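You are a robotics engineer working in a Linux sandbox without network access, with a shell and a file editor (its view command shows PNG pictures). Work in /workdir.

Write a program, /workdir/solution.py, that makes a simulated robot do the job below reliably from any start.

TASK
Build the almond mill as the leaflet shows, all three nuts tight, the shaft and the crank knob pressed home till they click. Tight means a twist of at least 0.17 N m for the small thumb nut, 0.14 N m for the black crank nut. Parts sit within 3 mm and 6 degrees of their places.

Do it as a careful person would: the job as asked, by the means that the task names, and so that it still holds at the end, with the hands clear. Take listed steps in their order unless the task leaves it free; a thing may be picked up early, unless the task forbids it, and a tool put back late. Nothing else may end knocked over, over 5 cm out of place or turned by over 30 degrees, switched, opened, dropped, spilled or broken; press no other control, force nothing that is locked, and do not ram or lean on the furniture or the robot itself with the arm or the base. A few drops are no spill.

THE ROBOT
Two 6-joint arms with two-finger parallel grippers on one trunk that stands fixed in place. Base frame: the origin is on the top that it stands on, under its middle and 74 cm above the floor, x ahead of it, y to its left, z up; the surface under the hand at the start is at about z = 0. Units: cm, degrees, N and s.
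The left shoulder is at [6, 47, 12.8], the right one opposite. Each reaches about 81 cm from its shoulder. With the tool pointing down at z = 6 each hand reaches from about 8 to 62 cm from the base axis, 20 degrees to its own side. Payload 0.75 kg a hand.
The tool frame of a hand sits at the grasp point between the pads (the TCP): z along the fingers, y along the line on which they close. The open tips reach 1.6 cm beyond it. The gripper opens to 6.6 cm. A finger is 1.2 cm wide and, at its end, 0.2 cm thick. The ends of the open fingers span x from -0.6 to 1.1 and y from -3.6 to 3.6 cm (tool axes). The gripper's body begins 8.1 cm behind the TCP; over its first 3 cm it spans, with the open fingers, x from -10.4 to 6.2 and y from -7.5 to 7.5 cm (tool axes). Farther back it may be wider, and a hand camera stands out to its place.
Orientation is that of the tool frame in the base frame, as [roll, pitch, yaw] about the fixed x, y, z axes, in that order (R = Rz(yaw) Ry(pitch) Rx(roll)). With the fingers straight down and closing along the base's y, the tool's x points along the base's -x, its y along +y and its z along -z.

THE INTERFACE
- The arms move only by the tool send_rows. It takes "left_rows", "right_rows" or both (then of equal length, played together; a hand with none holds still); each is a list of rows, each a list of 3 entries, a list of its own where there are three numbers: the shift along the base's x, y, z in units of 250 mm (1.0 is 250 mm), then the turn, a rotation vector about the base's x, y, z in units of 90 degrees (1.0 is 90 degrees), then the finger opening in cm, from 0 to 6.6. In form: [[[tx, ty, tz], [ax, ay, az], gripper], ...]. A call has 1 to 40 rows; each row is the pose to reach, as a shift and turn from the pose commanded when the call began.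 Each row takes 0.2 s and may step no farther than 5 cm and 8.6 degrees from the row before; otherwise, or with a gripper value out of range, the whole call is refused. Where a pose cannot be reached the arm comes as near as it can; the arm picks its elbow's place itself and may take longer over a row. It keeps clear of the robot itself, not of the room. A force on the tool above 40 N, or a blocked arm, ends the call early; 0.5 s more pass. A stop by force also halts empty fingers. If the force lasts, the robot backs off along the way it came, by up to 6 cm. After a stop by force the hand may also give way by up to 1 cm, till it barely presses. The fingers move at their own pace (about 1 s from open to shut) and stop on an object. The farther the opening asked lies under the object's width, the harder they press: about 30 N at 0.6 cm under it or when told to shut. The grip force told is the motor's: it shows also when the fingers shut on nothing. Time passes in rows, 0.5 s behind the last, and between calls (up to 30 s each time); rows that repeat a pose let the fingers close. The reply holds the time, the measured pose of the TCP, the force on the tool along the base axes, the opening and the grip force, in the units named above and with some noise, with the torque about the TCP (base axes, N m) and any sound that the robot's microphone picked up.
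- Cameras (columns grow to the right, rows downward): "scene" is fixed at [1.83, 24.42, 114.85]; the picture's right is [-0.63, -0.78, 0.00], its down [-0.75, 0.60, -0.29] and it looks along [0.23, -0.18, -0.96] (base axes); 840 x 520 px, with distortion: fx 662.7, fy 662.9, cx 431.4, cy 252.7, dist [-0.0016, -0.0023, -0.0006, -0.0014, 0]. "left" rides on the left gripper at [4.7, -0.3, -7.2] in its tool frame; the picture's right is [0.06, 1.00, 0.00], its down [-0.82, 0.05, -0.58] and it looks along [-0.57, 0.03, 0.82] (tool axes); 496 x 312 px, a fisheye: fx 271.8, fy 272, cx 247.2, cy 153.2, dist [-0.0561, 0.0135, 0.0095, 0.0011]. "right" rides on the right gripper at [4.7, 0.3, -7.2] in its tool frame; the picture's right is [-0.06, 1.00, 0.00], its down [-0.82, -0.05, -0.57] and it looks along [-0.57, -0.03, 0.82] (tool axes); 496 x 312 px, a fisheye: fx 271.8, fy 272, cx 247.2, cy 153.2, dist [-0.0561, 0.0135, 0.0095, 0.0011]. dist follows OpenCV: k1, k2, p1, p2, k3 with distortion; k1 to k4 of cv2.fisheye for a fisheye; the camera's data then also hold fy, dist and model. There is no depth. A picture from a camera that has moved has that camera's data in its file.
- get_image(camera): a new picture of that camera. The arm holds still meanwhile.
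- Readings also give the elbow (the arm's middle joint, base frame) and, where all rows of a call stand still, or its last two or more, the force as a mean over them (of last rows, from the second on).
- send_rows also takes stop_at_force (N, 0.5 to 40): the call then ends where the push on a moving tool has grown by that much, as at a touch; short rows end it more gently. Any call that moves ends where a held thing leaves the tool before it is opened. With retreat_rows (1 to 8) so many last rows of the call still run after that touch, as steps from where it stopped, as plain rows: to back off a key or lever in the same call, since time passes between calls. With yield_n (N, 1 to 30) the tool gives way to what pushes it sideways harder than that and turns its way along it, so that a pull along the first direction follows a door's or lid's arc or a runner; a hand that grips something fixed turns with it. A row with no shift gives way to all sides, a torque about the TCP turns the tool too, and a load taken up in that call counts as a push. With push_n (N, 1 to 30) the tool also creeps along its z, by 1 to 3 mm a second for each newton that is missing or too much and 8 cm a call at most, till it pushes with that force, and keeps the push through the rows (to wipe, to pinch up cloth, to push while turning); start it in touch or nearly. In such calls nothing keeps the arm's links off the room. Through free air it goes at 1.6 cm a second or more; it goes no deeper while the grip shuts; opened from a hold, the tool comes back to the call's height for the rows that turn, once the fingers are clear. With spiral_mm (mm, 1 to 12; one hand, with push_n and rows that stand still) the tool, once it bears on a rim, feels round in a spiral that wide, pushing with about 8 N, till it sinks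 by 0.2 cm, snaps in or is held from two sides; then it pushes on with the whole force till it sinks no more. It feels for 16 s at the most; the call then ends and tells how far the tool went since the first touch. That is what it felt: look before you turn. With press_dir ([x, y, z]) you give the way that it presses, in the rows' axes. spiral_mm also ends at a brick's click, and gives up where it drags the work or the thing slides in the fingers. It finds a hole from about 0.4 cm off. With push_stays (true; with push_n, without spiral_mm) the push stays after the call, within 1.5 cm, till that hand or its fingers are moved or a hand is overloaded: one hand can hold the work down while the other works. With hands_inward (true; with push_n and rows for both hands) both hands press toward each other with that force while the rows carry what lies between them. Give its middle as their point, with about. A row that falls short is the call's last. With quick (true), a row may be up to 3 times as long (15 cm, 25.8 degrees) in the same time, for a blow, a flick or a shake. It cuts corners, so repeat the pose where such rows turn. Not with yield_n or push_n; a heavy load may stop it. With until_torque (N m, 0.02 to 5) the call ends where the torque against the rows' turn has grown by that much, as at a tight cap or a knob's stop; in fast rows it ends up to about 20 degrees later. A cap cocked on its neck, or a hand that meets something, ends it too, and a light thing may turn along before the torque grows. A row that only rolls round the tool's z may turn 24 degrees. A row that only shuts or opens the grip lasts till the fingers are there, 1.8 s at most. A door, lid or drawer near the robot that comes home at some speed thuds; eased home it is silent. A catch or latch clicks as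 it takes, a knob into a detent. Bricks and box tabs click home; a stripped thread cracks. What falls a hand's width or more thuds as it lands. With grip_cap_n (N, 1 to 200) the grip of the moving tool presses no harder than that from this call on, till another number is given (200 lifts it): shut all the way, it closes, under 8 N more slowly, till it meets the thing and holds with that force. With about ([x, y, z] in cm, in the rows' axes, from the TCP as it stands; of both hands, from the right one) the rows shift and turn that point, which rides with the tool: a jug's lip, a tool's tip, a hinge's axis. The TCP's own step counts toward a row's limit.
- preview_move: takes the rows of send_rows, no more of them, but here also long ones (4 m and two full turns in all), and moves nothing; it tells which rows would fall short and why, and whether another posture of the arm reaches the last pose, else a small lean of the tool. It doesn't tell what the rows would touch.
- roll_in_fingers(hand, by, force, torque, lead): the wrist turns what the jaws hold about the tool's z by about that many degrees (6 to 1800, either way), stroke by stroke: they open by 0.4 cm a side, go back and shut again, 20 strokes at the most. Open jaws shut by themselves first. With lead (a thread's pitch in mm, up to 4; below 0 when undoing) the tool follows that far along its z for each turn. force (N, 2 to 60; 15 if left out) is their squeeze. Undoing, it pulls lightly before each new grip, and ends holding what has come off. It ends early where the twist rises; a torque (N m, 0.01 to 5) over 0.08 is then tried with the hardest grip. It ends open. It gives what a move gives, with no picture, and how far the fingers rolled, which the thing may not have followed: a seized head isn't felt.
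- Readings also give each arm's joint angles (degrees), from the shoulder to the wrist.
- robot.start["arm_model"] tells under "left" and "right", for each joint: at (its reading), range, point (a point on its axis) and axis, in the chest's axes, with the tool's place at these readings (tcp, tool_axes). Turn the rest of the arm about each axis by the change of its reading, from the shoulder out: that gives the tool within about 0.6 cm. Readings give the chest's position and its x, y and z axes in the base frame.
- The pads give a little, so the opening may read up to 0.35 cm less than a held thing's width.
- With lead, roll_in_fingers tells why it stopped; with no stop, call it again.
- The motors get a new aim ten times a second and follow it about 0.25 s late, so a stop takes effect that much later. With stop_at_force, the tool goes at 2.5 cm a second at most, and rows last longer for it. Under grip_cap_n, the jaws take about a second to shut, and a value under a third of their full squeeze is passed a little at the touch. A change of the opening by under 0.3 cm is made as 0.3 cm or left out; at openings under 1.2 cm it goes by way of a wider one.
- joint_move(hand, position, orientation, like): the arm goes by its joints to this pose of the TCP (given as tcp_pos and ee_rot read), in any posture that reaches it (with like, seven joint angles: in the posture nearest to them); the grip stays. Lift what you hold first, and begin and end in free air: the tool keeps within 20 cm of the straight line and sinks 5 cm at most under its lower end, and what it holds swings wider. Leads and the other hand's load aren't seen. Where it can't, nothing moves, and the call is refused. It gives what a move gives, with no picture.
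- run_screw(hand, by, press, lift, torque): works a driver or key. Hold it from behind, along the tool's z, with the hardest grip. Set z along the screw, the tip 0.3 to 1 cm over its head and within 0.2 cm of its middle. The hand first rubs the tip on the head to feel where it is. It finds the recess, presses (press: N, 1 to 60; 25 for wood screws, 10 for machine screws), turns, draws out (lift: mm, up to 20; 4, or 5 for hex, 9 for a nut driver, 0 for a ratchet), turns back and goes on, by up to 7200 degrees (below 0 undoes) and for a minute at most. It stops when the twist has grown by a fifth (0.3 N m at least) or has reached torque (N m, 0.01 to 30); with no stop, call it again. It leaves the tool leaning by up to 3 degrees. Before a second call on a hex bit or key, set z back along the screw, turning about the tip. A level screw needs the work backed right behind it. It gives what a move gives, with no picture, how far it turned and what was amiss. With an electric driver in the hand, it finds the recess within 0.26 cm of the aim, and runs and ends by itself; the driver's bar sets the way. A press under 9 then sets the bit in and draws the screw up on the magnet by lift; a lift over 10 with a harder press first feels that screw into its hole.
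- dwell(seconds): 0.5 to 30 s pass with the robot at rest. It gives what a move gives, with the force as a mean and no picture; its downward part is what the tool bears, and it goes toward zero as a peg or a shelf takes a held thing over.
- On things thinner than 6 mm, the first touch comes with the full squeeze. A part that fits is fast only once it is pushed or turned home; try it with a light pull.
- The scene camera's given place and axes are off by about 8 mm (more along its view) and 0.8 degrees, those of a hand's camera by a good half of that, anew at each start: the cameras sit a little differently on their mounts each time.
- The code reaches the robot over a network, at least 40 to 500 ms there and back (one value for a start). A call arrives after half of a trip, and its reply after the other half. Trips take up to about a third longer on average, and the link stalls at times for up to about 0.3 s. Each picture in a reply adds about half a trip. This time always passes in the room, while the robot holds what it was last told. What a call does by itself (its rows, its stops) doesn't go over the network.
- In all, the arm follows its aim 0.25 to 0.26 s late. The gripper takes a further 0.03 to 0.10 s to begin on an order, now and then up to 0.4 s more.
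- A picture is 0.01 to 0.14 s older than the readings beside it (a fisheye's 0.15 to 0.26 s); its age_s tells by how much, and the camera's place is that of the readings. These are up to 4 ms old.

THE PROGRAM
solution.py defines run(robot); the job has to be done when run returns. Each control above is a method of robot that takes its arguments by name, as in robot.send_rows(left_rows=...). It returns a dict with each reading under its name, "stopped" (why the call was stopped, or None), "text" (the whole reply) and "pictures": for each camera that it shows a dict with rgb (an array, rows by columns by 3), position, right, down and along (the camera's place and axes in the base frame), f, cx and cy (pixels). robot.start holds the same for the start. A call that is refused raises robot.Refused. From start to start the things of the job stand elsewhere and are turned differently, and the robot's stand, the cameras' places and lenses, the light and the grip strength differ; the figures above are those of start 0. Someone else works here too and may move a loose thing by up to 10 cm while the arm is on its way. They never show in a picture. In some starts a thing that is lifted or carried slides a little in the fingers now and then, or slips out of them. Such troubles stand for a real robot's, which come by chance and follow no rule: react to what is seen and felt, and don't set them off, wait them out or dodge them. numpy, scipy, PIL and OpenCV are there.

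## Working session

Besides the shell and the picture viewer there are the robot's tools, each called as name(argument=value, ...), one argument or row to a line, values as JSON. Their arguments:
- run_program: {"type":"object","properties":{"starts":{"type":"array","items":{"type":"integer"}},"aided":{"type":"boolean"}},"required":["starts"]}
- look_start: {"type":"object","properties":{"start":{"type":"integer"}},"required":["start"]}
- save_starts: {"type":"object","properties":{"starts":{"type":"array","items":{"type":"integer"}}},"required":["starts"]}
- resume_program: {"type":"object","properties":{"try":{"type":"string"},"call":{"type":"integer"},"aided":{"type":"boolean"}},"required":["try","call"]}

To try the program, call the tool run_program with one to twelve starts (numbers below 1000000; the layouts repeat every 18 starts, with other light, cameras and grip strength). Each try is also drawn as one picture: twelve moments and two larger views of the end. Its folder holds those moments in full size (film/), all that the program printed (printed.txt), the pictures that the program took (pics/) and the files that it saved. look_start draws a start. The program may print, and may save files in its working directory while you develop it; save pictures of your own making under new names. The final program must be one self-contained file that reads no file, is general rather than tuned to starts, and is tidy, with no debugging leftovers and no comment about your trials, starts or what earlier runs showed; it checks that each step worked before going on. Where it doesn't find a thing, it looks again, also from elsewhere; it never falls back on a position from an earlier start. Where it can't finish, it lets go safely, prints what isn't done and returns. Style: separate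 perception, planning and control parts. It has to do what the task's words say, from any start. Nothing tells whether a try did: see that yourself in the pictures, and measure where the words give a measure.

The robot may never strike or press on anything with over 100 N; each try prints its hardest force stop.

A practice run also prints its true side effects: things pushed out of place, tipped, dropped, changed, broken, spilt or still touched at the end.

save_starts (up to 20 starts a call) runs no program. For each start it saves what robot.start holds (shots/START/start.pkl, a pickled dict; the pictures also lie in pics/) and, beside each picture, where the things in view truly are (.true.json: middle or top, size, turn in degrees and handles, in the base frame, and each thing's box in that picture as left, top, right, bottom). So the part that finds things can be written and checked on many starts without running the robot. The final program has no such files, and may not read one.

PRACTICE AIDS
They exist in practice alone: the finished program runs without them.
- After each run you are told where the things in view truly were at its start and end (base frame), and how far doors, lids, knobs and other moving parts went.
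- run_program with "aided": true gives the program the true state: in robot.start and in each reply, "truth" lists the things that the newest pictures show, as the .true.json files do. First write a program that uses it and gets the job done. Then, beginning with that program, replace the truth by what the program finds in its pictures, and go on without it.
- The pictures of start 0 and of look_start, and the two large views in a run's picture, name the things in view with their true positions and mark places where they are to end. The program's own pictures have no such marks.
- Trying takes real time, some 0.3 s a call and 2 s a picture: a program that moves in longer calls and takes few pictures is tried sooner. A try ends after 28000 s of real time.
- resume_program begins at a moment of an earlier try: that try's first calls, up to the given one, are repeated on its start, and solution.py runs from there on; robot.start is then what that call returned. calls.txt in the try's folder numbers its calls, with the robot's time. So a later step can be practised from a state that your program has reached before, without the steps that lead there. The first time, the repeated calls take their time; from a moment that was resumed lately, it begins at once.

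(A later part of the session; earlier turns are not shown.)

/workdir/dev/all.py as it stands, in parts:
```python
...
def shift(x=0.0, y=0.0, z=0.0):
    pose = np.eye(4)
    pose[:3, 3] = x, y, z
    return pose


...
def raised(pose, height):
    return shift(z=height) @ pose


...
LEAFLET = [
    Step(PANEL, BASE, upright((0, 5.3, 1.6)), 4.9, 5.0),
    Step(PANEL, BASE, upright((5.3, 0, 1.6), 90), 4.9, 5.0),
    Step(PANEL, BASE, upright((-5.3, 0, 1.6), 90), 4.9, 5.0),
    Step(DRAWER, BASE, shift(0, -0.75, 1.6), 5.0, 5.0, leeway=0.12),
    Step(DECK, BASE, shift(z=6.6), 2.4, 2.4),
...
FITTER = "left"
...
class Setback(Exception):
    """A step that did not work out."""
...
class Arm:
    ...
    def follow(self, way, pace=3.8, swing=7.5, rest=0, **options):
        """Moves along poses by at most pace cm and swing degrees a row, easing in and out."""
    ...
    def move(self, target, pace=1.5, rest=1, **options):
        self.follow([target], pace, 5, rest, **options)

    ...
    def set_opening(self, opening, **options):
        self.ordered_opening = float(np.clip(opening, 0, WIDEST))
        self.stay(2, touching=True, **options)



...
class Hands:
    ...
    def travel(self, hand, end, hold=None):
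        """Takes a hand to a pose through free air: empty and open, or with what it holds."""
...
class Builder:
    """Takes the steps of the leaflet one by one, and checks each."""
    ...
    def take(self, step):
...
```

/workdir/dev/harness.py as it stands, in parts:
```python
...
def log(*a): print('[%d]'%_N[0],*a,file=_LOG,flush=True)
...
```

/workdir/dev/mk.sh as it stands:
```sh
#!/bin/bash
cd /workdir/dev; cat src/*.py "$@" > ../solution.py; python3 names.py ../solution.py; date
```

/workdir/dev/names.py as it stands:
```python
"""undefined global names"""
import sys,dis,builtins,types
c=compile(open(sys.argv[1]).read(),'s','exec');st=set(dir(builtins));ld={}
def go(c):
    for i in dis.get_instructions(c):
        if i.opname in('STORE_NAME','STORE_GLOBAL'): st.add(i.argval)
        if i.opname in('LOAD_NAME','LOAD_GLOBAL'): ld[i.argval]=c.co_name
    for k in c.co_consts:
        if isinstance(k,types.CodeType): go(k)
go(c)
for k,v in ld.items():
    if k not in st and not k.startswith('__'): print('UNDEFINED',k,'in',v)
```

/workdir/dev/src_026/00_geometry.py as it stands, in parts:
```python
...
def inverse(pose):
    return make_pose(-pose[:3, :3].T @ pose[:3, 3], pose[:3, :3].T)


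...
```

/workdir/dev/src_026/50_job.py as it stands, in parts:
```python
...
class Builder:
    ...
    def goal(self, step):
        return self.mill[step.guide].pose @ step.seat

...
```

```bash
cd /workdir/dev; cat src/45_skills.py src/18_leaflet.py; grep -n -B2 -A14 '^HOPPER' src/17_parts.py; ls ../runs/048_start125/state_1* ../runs/048_start111/state_1*
```

```text
def station(x, y, z, yaw=0, tilt=0, lean=0):
    return shift(x, y, z) @ turn_z(yaw) @ turn_y(tilt) @ turn_x(lean) @ DOWN


REST = {"left": station(34, 42, 26), "right": station(30, -36, 26, 20)}


@dataclass
class Hold:
    """A thing in an arm's fingers, with its pose in the tool's axes."""

    arm: Arm
    thing: Thing
    grip: Grip
    pose: np.ndarray

    @property
    def gone(self):
        return self.arm.opening < 0.4 * self.grip.width

    def regard_as(self, kind):
        """Goes over to the axes of another attitude of the part."""
        self.pose = self.pose @ self.thing.kind.lie @ inverse(kind.lie)
        self.thing.kind = kind


class Hands:
    """Both arms, of which only one at a time is away from its rest."""

    def __init__(self, link, things):
        self.arms = {hand: Arm(link, hand) for hand in HANDS}
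        self.planner = Planner({hand: arm.kinematics for hand, arm in self.arms.items()}, things)
        self.away = set(HANDS)

    def rest(self, hand):
        if hand in self.away:
            arm = self.arms[hand]
            arm.follow(self.planner.route(hand, arm.tool, REST[hand], arm.opening))
            self.away.remove(hand)

    def travel(self, hand, end, hold=None):
        """Takes a hand to a pose through free air: empty and open, or with what it holds."""
        for other in set(HANDS) - {hand}:
            self.rest(other)
        self.away.add(hand)
        arm, end = self.arms[hand], self.planner.within_reach(hand, end)
        if hold is None:
            arm.ordered_opening = WIDEST
            arm.follow(self.planner.route(hand, arm.tool, end, WIDEST), rest=2)
            if not arm.anchored:
                arm.anchor()
        else:
            load = apply(hold.pose, hold.thing.kind.shape.hull)
            arm.follow(self.planner.route(hand, arm.tool, end, arm.opening, load, [hold.thing]),
                       pace=3.0, rest=2)
        return arm


class Plunge:
    """Takes a held thing up and down a goal's axis in fine steps, and feels what stops it.

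    Only the wrist steers sideways, as the other joints have too much friction for that. Round
    the gate, the height at which a touch is expected, the arm sinks in its softest way.
    """

    def __init__(self, arm, held, goal, gate=0.0):
        self.arm, self.held, self.goal, self.gate = arm, held, goal, gate
        self.aside, self.wanted, self.posture = np.zeros(3), self.height, arm.angles
        self.error, self.free_bearing, self.glides = np.zeros(4), 0.0, 0.7
        at_gate = self._straight(gate)
        give = arm.give(at_gate) * (0, 1, 1, 0, 0, 0)
        wrists = [arm.kinematics.wrist(arm.kinematics.forward(at_gate + lead))
                  for lead in (0, give)]
        self.bend = give / (wrists[0] - wrists[1])[2] + at_gate - self._straight(gate - 1)

    def _offset(self, tool):
        local = inverse(self.goal) @ tool @ self.held
        return np.array([local[0, 3], local[1, 3], yaw_of(local), local[2, 3]])

    @property
    def offset(self):
        """Where the thing is in the goal's axes: x, y, turn and height."""
        return self._offset(self.arm.tool)

    @property
    def height(self):
        return self.offset[3]

    @property
    def bearing(self):
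        return self.arm.bearing - self.free_bearing

    def _straight(self, height):
        return self.arm.angles_for(self.goal @ shift(z=height) @ inverse(self.held))

    def _posture(self, height):
        forward, angles = self.arm.kinematics.forward, self._straight(height - self.error[3])
        angles[1:3] += self.bend[1:3] * np.clip(self.gate - height, -1, 0.6)
        angles[0] = self.arm.angles[0]
        miss, *nudged = (self._offset(forward(angles + nudge))[:3]
                         for nudge in np.vstack([np.zeros(6), 0.01 * np.eye(6)[3:]]))
        angles[3:] -= np.linalg.solve((np.array(nudged) - miss).T / 0.01,
                                      miss + self.error[:3] - self.aside)
        return angles

    def go(self, height, wobble=()):
        """Moves to a height; the wrist then goes through the wobble's angles."""
        arm, aims = self.arm, []
        lead, count = arm.lead, 1 + int(np.ceil(abs(height - self.wanted) / 1.2))
        for level in np.linspace(self.wanted, height, count + 1)[1:]:
            posture = self._posture(level)
            lead = lead_after(lead, posture - self.posture) * (0, 1, 1, 0, 0, 0)
            self.wanted, self.posture = level, posture
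            aims.append(posture + lead)
        aims += [aims[-1] + (0, 0, 0, *angles) for angles in wobble]
        # The robot leaves out very small steps; a swing of the waist's aim within its play
        # makes it take them.
        swing = np.eye(6)[0] * min(0.22, 8 / norm(arm.kinematics.wrist(arm.tool)[:2]))
        arm.play([*(aims + swing), aims[-1] - swing], touching=True)
        arm.lead = lead
        log('  go %.2f' % height, 'lag %.2f' % (self.height - height), 'bear %.1f' % self.bearing, 'miss', self.offset[:3] - self.aside, 'err', self.error)  #D

    def glide(self, height):
        """Sinks to a height through free air, and learns how the arm strays in that."""
        before = self.height
        self.go(height)
        if self.height < before - 0.15 and self.bearing < 2:
            self.glides += 1
            self.error += (self.offset - (*self.aside, height)) / self.glides
            self.free_bearing += np.clip(self.bearing, -1.5, 1) / (self.glides + 1)

    def approach(self, height, wary=False):
        """Comes down to a height; if wary, a touch on the way is a setback."""
        if norm(self.offset[:2]) > 0.3 or abs(self.offset[2]) > 3:
            start = np.clip(self.height - 0.5, height + 1.5, height + 2)
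            self.arm.move(self.goal @ shift(z=start) @ inverse(self.held))
            self.wanted, self.posture = self.height, self.arm.angles
        for above in (0.9, 0.45, 0):
            self.glide(height + above)
            if wary and self.bearing > 4 and self.height > self.wanted + 0.3:
                raise Setback("something is in the hand's way")

    def grasp(self, width):
        """Shuts the fingers at the goal; higher up if they touch the table or a wider part."""
        self.go(0)
        if self.bearing > 2:
            self.go(self.height + 0.15)
        self.arm.set_opening(0, grip_cap_n=200)
        if 0.03 < (excess := self.arm.opening - width) < 0.5:
            log('REGRIP', excess)  #D
            self.arm.set_opening(width + 1.2)
            self.go(self.wanted + excess + 0.1)
            self.arm.set_opening(0)

    def sink(self, floor, firmness, stride=0.9):
        """Sinks till the thing bears with firmness N; tells whether it got to the floor instead."""
        for _ in range(40):
            if self.height <= floor:
                return True
            if self.bearing > firmness or self.height - self.wanted > 1.2:
                return False
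            strained = self.height - self.wanted > 0.2 and self.bearing > 0.5
            step = 0.2 if strained else np.clip(self.wanted - max(floor, 0), 0.3, stride)
            self.go(self.wanted - step)
        return False

    def tap(self, entry, depth):
        """Tries a part on its guide; tells whether it went in well beyond the entry."""
        self.go(entry - depth)
        return self.sink(entry - 0.45, 1.5, 0.3)

    def feel_rim(self):
        """Touches the guide well off its middle, and tells at what height that was."""
        aside, self.aside = self.aside, np.array([0, 0.5, 0])
        self.approach(self.gate + 0.35)
        self.tap(self.gate, 0.3)
        rim = np.clip(self.height, self.gate - 0.2, self.gate + 0.2)
        log('RIM %.2f' % (self.height - self.gate), self.offset, self.bearing)  #D
        self.back_off(aside)
        return rim

    def back_off(self, aside):
        """Lifts the thing off what it bears on, and holds it over another spot."""
        level = self.height
        self.go(level + 0.8)
        self.aside = np.array(aside)
        self.glide(level + 0.35)

    def settle(self, seated, leeway):
        """Takes a part that has entered down to its seat; tells whether it got that low."""
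        self.aside = np.clip(self.offset[:3] / 2, -leeway / 3, leeway / 3)
        self.sink(-0.7, 2.5)
        for size in (1, 1, 1.5, 2):
            if self.height > seated:
                self.jiggle(size)
                self.sink(-0.7, 2 + size)
                log('JIG', self.offset)  #D
        for _ in range(4):
            if self.height > seated or norm(self.offset[:2]) < 0.6 * leeway or leeway > 0.3:
                break
            self.back_off(self.aside - self.offset[:3] / 2)
            self.sink(-0.7, 1.5)
        return self.height < seated

    def jiggle(self, size, push=0.35):
        """Lets the wrist wobble while the arm bears down, to free a part that binds."""
        rows = np.arange(1, 25)[:, None]
        wobble = size * np.array([0.8, 0.5, 1.5]) * np.sin(2 * np.pi * rows / (12, 4.8, 8))
        self.go(self.height - push, wobble)


def press(arm, most=28):
    """Pushes down ever harder, up to most N; tells whether something was heard to click."""
    angles, height, heard = arm.angles, arm.tool[2, 3], len(arm.link.replies)
    for force in np.arange(7, most + 1, 3):
        arm.play([arm.strain(angles, force)] * 3, touching=True)
        log('  press', force, arm.tool[:3, 3], 'bear %.1f' % arm.bearing)  #D
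        if arm.link.clicked_since(heard) or arm.tool[2, 3] < height - 0.7:
            break
    arm.play([arm.angles] * 2, touching=True)
    return arm.link.clicked_since(heard)


def squeeze(arm):
    """Shuts the fingers ever harder and opens them; tells whether something was heard to click."""
    heard = len(arm.link.replies)
    for force in (14, 24, 200):
        arm.set_opening(0, grip_cap_n=force)
        arm.stay(3, touching=True)
        if arm.link.clicked_since(heard):
            break
    arm.set_opening(WIDEST)
    return arm.link.clicked_since(heard)


class Spanner:
    """Runs a nut down its thread with the fingers, stroke by stroke, and tightens it."""

    LIGHT_GRIP = 18
    # N m of the wrist's own friction that show in the twist read, and the allowance for its noise.
    FRICTION, MARGIN = 0.1, 0.09

    def __init__(self, arm, tool, width, twists):
        self.arm, self.width, (self.low, self.high) = arm, width, twists
        self.posture = arm.angles_for(tool)

    def _at(self, twist_angle):
        return np.r_[self.posture[:5], twist_angle]

    def _let_go(self):
        self.arm.play([self._at(self.arm.angles[5])], touching=True)
        self.arm.set_opening(self.width + 1.1)

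    def _take_hold(self, grip):
        arm, start = self.arm, self.arm.kinematics.forward(self._at(self.low))
        self._let_go()
        arm.roll(self.low)
        if norm((arm.tool - start)[:3, 3]) > 0.22:
            arm.move(start, touching=True)
        arm.set_opening(0, grip_cap_n=grip)

    def _resisted(self, since):
        """Tells by the twist, or by the fingers' rolling aside, that the nut has stopped."""
        arm = self.arm
        if arm.torque > self.FRICTION + 0.12 or flat_distance(arm.tool, since) > 0.25:
            return True
        if arm.torque < self.FRICTION + 0.065:
            return False
        arm.stay(4, touching=True)
        return arm.torque > self.FRICTION + 0.05

    def _stroke(self, step, push):
        """One turn of the wrist with a light grip; tells whether it met resistance."""
        arm = self.arm
        self._take_hold(self.LIGHT_GRIP)
        if push:
            arm.play([arm.strain(self._at(self.low), 3)], touching=True)
        while arm.aim[5] < self.high - 25:
            before = arm.tool
            arm.roll(min(arm.aim[5] + step, self.high - 20))
            log('  screw aim %.0f Tz %.2f' % (arm.aim[5], arm.torque), (arm.tool - arm.kinematics.forward(self.posture))[:3, 3], arm.opening)  #D
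            if self._resisted(before):
                return True
        return False

    def _tighten(self, step):
        """Twists with a full grip in ever longer jerks; tells whether the twist stayed high."""
        arm = self.arm
        self._take_hold(200)
        start = arm.tool
        for jerk in (3, 3, 4, 5, 6, 6):
            arm.roll(arm.aim[5] + jerk + step.creep)
            log('  tighten aim %.1f lag %.2f Tz %.2f' % (arm.aim[5], arm.aim[5] - arm.angles[5], arm.torque), (arm.tool - arm.kinematics.forward(self.posture))[:3, 3], arm.opening)  #D
            if arm.torque > self.FRICTION + step.torque + self.MARGIN:
                return True
            if flat_distance(arm.tool, start) > 0.4:
                break
        return False

    def screw(self, step):
        """Tells whether the nut became tight."""
        for stroke in range(18):
            if self._stroke(55 if stroke < 3 else 18, stroke % 9 < 2) and self._tighten(step):
                self._let_go()
                return True
        return False
@dataclass(frozen=True, eq=False)
class Step:
    """One step of the leaflet: a part, the part that guides it, and its seat in that one's axes.

    entry: the height above the seat at which the close fit begins.
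    rise: the height above the seat at which the part is clear of the mill.
    leeway: how far from its seat the part may be left.
    stop: the height above the seat from which on the part is caught, and may be let go.
    thrust: how the hand bears on the top of a part that has to click home.
    pinch: how the fingers squeeze a part and its guide till it clicks home.
    torque: the twist that makes a nut tight, in N m.
    creep: the degrees by which a nut's thread turns along with it in each second of twisting.
    """

    kind: Kind
    guide: Kind
    seat: np.ndarray
    entry: float
    rise: float
    leeway: float = 0.35
    stop: float = 0.4
    thrust: Grip = None
    pinch: Grip = None
    torque: float = 0.0
    creep: float = 0.0

    @property
    def drops_in(self):
        return not (self.thrust or self.pinch or self.torque)


def _on_shaft(kind, height, **finish):
    entry = SHAFT.shape.height - height
    return Step(kind, SHAFT, shift(z=height), entry, entry, **finish)


# Degrees by which the crank hangs down in the play that its nut leaves.
CRANK_DROOP = 2
CRANK_STEP = _on_shaft(CRANK, 8.14)
LEAFLET = [
    Step(PANEL, BASE, upright((0, 5.3, 1.6)), 4.9, 5.0),
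    Step(PANEL, BASE, upright((5.3, 0, 1.6), 90), 4.9, 5.0),
    Step(PANEL, BASE, upright((-5.3, 0, 1.6), 90), 4.9, 5.0),
    Step(DRAWER, BASE, shift(0, -0.75, 1.6), 5.0, 5.0, leeway=0.12),
    Step(DECK, BASE, shift(z=6.6), 2.4, 2.4),
    Step(THUMB_NUT, DECK, shift(5.5, 5.5, 1.0), 1.25, 1.25, stop=0.85, torque=0.17),
    Step(THUMB_NUT, DECK, shift(-5.5, -5.5, 1.0), 1.25, 1.25, stop=0.85, torque=0.17),
    Step(SHAFT, DECK, shift(z=0.45), 1.15, 2.0, stop=0.75,
         thrust=Grip((0, 0, 2.4), 0.8, spare=3.2)),
    _on_shaft(CONE, 1.2),
    Step(RING, DECK, shift(z=1.0), 1.2, 10.9, stop=0.72),
    _on_shaft(WORM, 3.25),
    Step(HOPPER, DECK, shift(z=2.2), 1.0, 9.7),
    Step(BRIDGE, SHAFT, shift(z=6.07), 4.85, 5.4, leeway=0.09),
    _on_shaft(BUSH, 6.64),
    CRANK_STEP,
    _on_shaft(SPACER, 9.34),
    _on_shaft(CRANK_NUT, 10.14, stop=0.98, torque=0.14, creep=5),
    Step(KNOB, CRANK, shift(6.95, 0, 0.7), 1.55, 1.55, stop=0.65, pinch=Grip((0, 0, 1.6), 4.4)),
]


119-            Shape(Lathe([(0.44, 0.05), (1.0, 0.05), (1.0, 2.0), (0.85, 2.2), (0.44, 2.2)])),
120-            grips=(Grip((0, 0, 1.4), 2.0),))
121:HOPPER = Kind("copper hopper", COPPER,
122-              Shape(Lathe([(2.37, 0), (2.68, 0), (2.68, 1.37), (4.6, 4.22), (4.6, 4.8),
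123-                           (4.23, 4.8), (4.23, 4.28), (2.37, 1.41)])),
124-              grips=_both_ways((0, 3.76, 3.29), 0.4, lean=-29.2, spare=3.2))
125-BRIDGE = Kind("black bridge", BLACK,
126-              Shape(block(-5.27, 5.27, -1.2, 1.2, 0.5, 1.3, [(0, 0, 0.75)]),
127-                    block(-5.27, -4.78, -1.2, 1.2, 0, 0.5), block(4.78, 5.27, -1.2, 1.2, 0, 0.5)),
128-              180, (Grip((0, 0, 1.05), 2.4),))
129-BUSH = Kind("brass bush", BRASS, _flanged(0.46, 0.68, 0.75, 1.18, 1.5),
130-            grips=(Grip((0, 0, 1.45), 2.35),))
131-CRANK = Kind("mill crank", SILVER,
132-             Shape(_tube(0.46, 1.14, 0, 1.17), block(0.85, 7.8, -0.78, 0.78, 0, 0.68),
133-                   Lathe([(0, 0.68), (0.34, 0.68), (0.34, 2.25), (0, 2.25)], 6.95)),
134-             360, _both_ways((2.3, 0, 0.75), 1.6))
135-SPACER = Kind("copper spacer", COPPER, Shape(_tube(0.47, 1.08, 0, 0.8)),
../runs/048_start111/state_10_803.pkl
../runs/048_start111/state_11_868.pkl
../runs/048_start111/state_12_930.pkl
../runs/048_start111/state_13_1054.pkl
../runs/048_start111/state_14_1144.pkl
../runs/048_start111/state_15_1205.pkl
../runs/048_start111/state_16_1263.pkl
../runs/048_start111/state_17_1462.pkl
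../runs/048_start125/state_10_826.pkl
../runs/048_start125/state_11_893.pkl
```

```bash
cd /workdir/dev; cat > x19.py <<'EOF'

_DROP=[]
_ins=Builder.insert
def _i(self,step,goal,spots):
    if not _DROP: return _ins(self,step,goal,spots)
    h,dx=_DROP.pop();hold=self.handler.hold;arm=hold.arm
    T=goal@inverse(hold.pose)
    self.hands.travel(FITTER,raised(T,step.rise+2.5),hold)
    arm.move(shift(dx,0,h)@T);log('DROP',step.kind.name,h,dx)
    arm.ordered_opening=2.5
    with suppress(Setback): arm.follow([raised(arm.tool,4)],pace=2,rest=4)
    with suppress(Setback): arm.set_opening(0)
    raise Setback('dropped')
Builder.insert=_i
def _g(self):
    step=LEAFLET[len(self.done)]
    self.take(step);log('ROUND done',_time.strftime('%H:%M:%S'))
    for d in ((7,.6),(11,0)):
        t=self.mounted.pop(step)[0];t.fitted=False;del self.mill.parts[step.kind]
        _DROP[:]=[d];self.take(step);log('ROUND done',_time.strftime('%H:%M:%S'))
Builder.go_on=_g
EOF
./mk.sh harness.py x19.py; sed -n 890,896p ../runs/048_start125/calls.txt | cut -c1-150
```

```text
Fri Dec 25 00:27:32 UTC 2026
890 1537.7 s send_rows
891 1538.1 s get_image
892 1542.5 s send_rows
893 1542.8 s get_image
894 1547.8 s send_rows
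895 1551.9 s send_rows
896 1552.2 s get_image
```

resume_program(
  try="048_start125",
  call=893,
  aided=true,
)

```text
start 125: the program ran to its end; ended at 1928 s after 187 calls; force stops 0; side effects: none; picture: runs/050_start125/film.png
truly, at the start (base frame, cm): mill base middle [35.5, 19.3, 4.5], turned -2.0 degrees; side panel middle [40.6, 36.5, 2.9], turned -90.0 degrees; side panel middle [44.6, 36.5, 2.9], turned -90.0 degrees; side panel middle [48.6, 36.5, 2.9], turned -90.0 degrees; meal drawer middle [35.9, 56.0, 2.4], turned -103.0 degrees; green deck plate middle [56.8, 53.9, 1.1], turned -73.0 degrees; cone burr middle [37.7, -9.2, 1.1], turned -81.0 degrees; ring burr middle [29.5, -6.1, 1.1], turned 37.0 degrees; feed worm middle [8.3, 32.8, 1.1], turned -6.0 degrees; copper hopper middle [48.7, -9.7, 2.4], turned -114.0 degrees; black bridge middle [37.8, 3.3, 0.7], turned 1.0 degrees; brass bush middle [15.6, 10.8, 0.8], turned -145.0 degrees; mill crank middle [19.1, -8.9, 1.1], turned -51.0 degrees; copper spacer middle [24.5, 3.4, 0.4], turned -56.0 degrees; small thumb nut middle [24.8, 52.7, 0.8], turned -19.0 degrees; small thumb nut middle [30.2, 40.9, 0.8], turned 44.0 degrees
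truly, at the end (base frame, cm): mill base middle [35.5, 19.3, 4.5], turned -2.0 degrees; side panel middle [30.3, 19.4, 4.1], turned -92.0 degrees; meal drawer middle [35.5, 17.7, 4.0], turned -3.0 degrees; green deck plate middle [35.6, 19.2, 7.7], turned -2.0 degrees; cone burr middle [35.5, 19.2, 9.3], turned -23.0 degrees; ring burr middle [35.5, 19.3, 8.7], turned 82.0 degrees; feed worm middle [35.5, 19.2, 11.4], turned -19.0 degrees; copper hopper middle [35.5, 19.2, 11.2], turned -155.0 degrees; black bridge middle [37.8, 3.3, 0.7], turned 1.0 degrees; brass bush middle [15.6, 10.8, 0.8], turned -145.0 degrees; mill crank middle [19.1, -8.9, 1.1], turned -51.0 degrees; copper spacer middle [24.5, 3.4, 0.4], turned -56.0 degrees; small thumb nut middle [29.8, 14.0, 8.3], turned 33.0 degrees; small thumb nut middle [41.2, 24.6, 8.3], turned 4.0 degrees; mill shaft middle [35.6, 19.2, 12.7], turned -91.0 degrees; black crank nut middle [23.2, 12.5, 0.8], turned 137.0 degrees
Setback: dropped.
Setback: dropped.
The mill is built: three nuts felt tight, shaft and knob heard to click.
```

```bash
cd /workdir; grep -av -e '   \. ' -e '  go ' runs/050_start125/log.txt | cut -c1-250
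```

```text
[893] RESUME 11 1542.5 1542.8 [35.9, 19.07, 15.84] [35.89, 19.09, 15.85]
[893] ===== copper hopper att 0>0 left cost 5.7 tilt 25 spot False
[897] TRACK green deck plate sup 0.74 180 [-0.   -0.01 -0.08] [-0.   -0.    0.16] [35.52 18.93  7.33] yaw -2.1 tilt 0.2 ([35.6, 19.2, 7.7], -2.0, 0)
[899] SEEN copper hopper 1 sup 0.84 496 [ 0.1  -0.13 -0.  ] [ 48.65 -10.16   2.1 ] yaw 0.0 tilt 0.1 ([48.7, -9.7, 2.4], -114.0, 0)
[905] SEEN copper hopper 2 sup 0.83 1127 [-0.03  0.08  0.05] [ 48.63 -10.08   2.15] yaw 0.0 tilt 0.4 ([48.7, -9.7, 2.4], -114.0, 0)
[909] GRIPPED copper hopper w 0.42 sup 0.26 581 tilt 0.4 moved [ 0.03  0.05 -0.05] d [-0.12  0.04 -0.29]
[912] HELD copper hopper w 0.36 sup [0.17 0.29 0.24] took 1 same [0.   0.02 0.  ] slid 0.68 swung 3.3 [35.14 18.81 22.23] yaw -16.8 tilt 0.3 ([35.0, 19.6, 22.9], -135.0, 6)
[917] TAP False h 0.49 [ 0.32 -0.09  0.73] bear 6.2
[920] TAP False h 0.46 [ 0.22 -0.06  0.43] bear 5.9
[924] TAP False h -0.39 [-0.03 -0.19  0.33] bear 1.7
[927] TAP False h 0.41 [ 0.36 -0.06  0.23] bear 6.8
[931] TAP False h -0.41 [-0.02 -0.13  0.11] bear 1.9
[935] TAP False h -0.44 [ 0.1  -0.09 -0.13] bear 3.6
[939] TAP True h -0.54 [0.12 0.06 0.16] bear 3.8
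[940] HELD copper hopper w 0.34 sup [0.19 0.3  0.25] took 1 same [0.   0.02 0.  ] slid 0.43 swung -13.4 [35.59 18.73 10.85] yaw -17.0 tilt 0.5 ([35.5, 19.3, 11.5], -135.0, 6)
[942] JIG [ 0.28 -0.07  0.42  0.31]
[942] BOTTOM [ 0.28 -0.07  0.42  0.31]
[949] TRACK green deck plate sup 0.66 229 [0.03 0.01 0.08] [0.02 0.03 0.19] [35.55 18.94  7.41] yaw -1.9 tilt 0.2 ([35.6, 19.2, 7.7], -2.0, 0)
[949] PLACED copper hopper sup 0.81 829 [ 0.06 -0.06  0.04] [ 0.23  0.19 -0.  ] [35.56 18.95 10.91] yaw -16.9 tilt 0.2 ([35.6, 19.1, 11.2], -135.0, 0)
[949] ROUND done 00:59:26
[949] ===== copper hopper att 0>0 left cost 3.8 tilt 0 spot False
[953] TRACK green deck plate sup 0.64 149 [-0.01 -0.   -0.08] [-0.   -0.01 -0.21] [35.54 18.94  7.33] yaw -2.1 tilt 0.2 ([35.6, 19.2, 7.7], -2.0, 0)
[955] SEEN copper hopper 1 sup 0.81 528 [ 0.06 -0.09 -0.  ] [35.63 18.86 10.91] yaw 103.1 tilt 0.4 ([35.6, 19.1, 11.2], -135.0, 0)
[961] SEEN copper hopper 2 sup 0.85 1142 [-0.01 -0.    0.  ] [35.62 18.86 10.91] yaw 103.1 tilt 0.5 ([35.6, 19.1, 11.2], -135.0, 0)
[965] GRIPPED copper hopper w 0.27 sup 0.85 480 tilt 0.6 moved [ 0.01 -0.04 -0.02] d [ 0.09  0.01 -0.15]
[968] DROP copper hopper 7 0.6
[970] SETBACK dropped
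[979] HUNG copper hopper 3 ('0.86', 1340, '[37.17 18.86 11.31] yaw -1.1 tilt 23.4', ([37.2, 19.1, 11.6], -130.0, 23))
[979] ===== copper hopper att 0>0 left cost 3.8 tilt 0 spot False
[983] TRACK green deck plate sup 0.72 267 [-0.01  0.01 -0.02] [-0.01 -0.02  0.08] [35.52 18.96  7.3 ] yaw -2.0 tilt 0.2 ([35.6, 19.2, 7.7], -2.0, 0)
[985] SEEN copper hopper 1 sup 0.89 410 [-0.03  0.01  0.02] [37.14 18.87 11.33] yaw 116.5 tilt 23.4 ([37.2, 19.1, 11.6], -130.0, 23)
[992] SEEN copper hopper 2 sup 0.87 1072 [ 0.02 -0.01  0.06] [37.16 18.86 11.38] yaw 116.5 tilt 23.3 ([37.2, 19.1, 11.6], -130.0, 23)
[996] GRIPPED copper hopper w 0.36 sup 0.59 528 tilt 23.4 moved [0.07 0.04 0.03] d [ 0.04 -0.01 -0.14]
[999] HELD copper hopper w 0.32 sup [0.38 0.48 0.38] took 1 same [-0.01 -0.02  0.  ] slid 0.39 swung 1.3 [35.67 19.04 22.41] yaw 102.9 tilt 0.6 ([35.4, 19.2, 22.9], -152.0, 2)
[1004] TAP True h -0.72 [ 0.05 -0.09 -0.23] bear -1.2
[1005] HELD copper hopper w 0.32 sup [0.54 0.54 0.55] took 0 same [-0.    0.01 -0.  ] slid -0.02 swung -0.1 [35.63 19.01 11.09] yaw 102.7 tilt 0.6 ([35.5, 19.2, 11.6], -152.0, 2)
[1007] BOTTOM [-0.06 -0.18 -0.42 -0.13]
[1014] TRACK green deck plate sup 0.79 339 [ 0.05 -0.02  0.08] [ 0.05  0.06 -0.33] [35.58 18.93  7.38] yaw -2.3 tilt 0.3 ([35.6, 19.2, 7.7], -2.0, 0)
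[1014] PLACED copper hopper sup 0.85 1121 [-0.07  0.09  0.03] [-0.15  0.54 -0.  ] [35.59 18.94 10.88] yaw 102.7 tilt 0.3 ([35.6, 19.1, 11.2], -153.0, 0)
[1014] ROUND done 01:02:11
[1014] ===== copper hopper att 0>0 left cost 3.8 tilt 0 spot False
[1018] TRACK green deck plate sup 0.62 144 [-0.03  0.01 -0.05] [ 0.   -0.01  0.05] [35.55 18.94  7.33] yaw -2.3 tilt 0.2 ([35.6, 19.2, 7.7], -2.0, 0)
[1020] SEEN copper hopper 1 sup 0.82 543 [ 0.02 -0.07 -0.  ] [35.62 18.88 10.88] yaw 102.7 tilt 0.4 ([35.6, 19.1, 11.2], -153.0, 0)
[1026] SEEN copper hopper 2 sup 0.85 1146 [-0.08 -0.02  0.05] [35.54 18.86 10.93] yaw 102.7 tilt 0.6 ([35.6, 19.1, 11.2], -153.0, 0)
[1030] GRIPPED copper hopper w 0.3 sup 0.85 469 tilt 0.7 moved [0.04 0.03 0.02] d [ 0.   -0.05  0.03]
[1033] DROP copper hopper 11 0
[1035] SETBACK dropped
[1044] HUNG copper hopper 3 ('0.88', 1332, '[33.94 18.84 11.28] yaw -1.2 tilt 22.1', ([34.0, 19.1, 11.6], -152.0, 22))
[1044] ===== copper hopper att 0>0 left cost 3.8 tilt 0 spot False
[1048] TRACK green deck plate sup 0.75 294 [0.01 0.05 0.01] [-0.04  0.01 -0.18] [35.56 18.99  7.33] yaw -2.5 tilt 0.3 ([35.6, 19.2, 7.7], -2.0, 0)
[1050] SEEN copper hopper 1 sup 0.83 523 [0.01 0.02 0.04] [33.95 18.85 11.31] yaw -17.2 tilt 22.2 ([34.0, 19.1, 11.6], -152.0, 22)
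[1057] SEEN copper hopper 2 sup 0.83 1040 [0.01 0.03 0.  ] [33.96 18.88 11.31] yaw -17.2 tilt 22.2 ([34.0, 19.1, 11.6], -152.0, 22)
[1061] GRIPPED copper hopper w 0.36 sup 0.83 457 tilt 22.3 moved [-0.   -0.03  0.03] d [ 0.14 -0.04 -0.07]
[1064] HELD copper hopper w 0.36 sup [0.44 0.55 0.42] took 0 same [-0.01 -0.02  0.  ] slid 0.25 swung 0.6 [35.68 19.05 23.13] yaw -17.2 tilt 0.1 ([35.7, 19.4, 23.3], -154.0, 1)
[1069] TAP True h -0.71 [-0.1   0.01 -0.3 ] bear -0.3
[1070] HELD copper hopper w 0.36 sup [0.41 0.54 0.47] took 1 same [-0.01 -0.   -0.  ] slid 0.35 swung 2.3 [35.47 18.86 10.82] yaw -17.3 tilt 0.9 ([35.6, 19.3, 11.3], -154.0, 1)
[1072] BOTTOM [ 0.01 -0.1  -0.2   0.14]
[1079] TRACK green deck plate sup 0.72 294 [-0.04 -0.06  0.11] [0.1  0.1  0.41] [35.52 18.93  7.44] yaw -2.0 tilt 0.3 ([35.6, 19.2, 7.7], -2.0, 0)
[1079] PLACED copper hopper sup 0.83 871 [-0.08  0.05  0.02] [ 0.25  0.03 -0.  ] [35.54 18.93 10.94] yaw -17.0 tilt 0.3 ([35.5, 19.2, 11.2], -155.0, 0)
[1079] ROUND done 01:04:44
[1079] END
```

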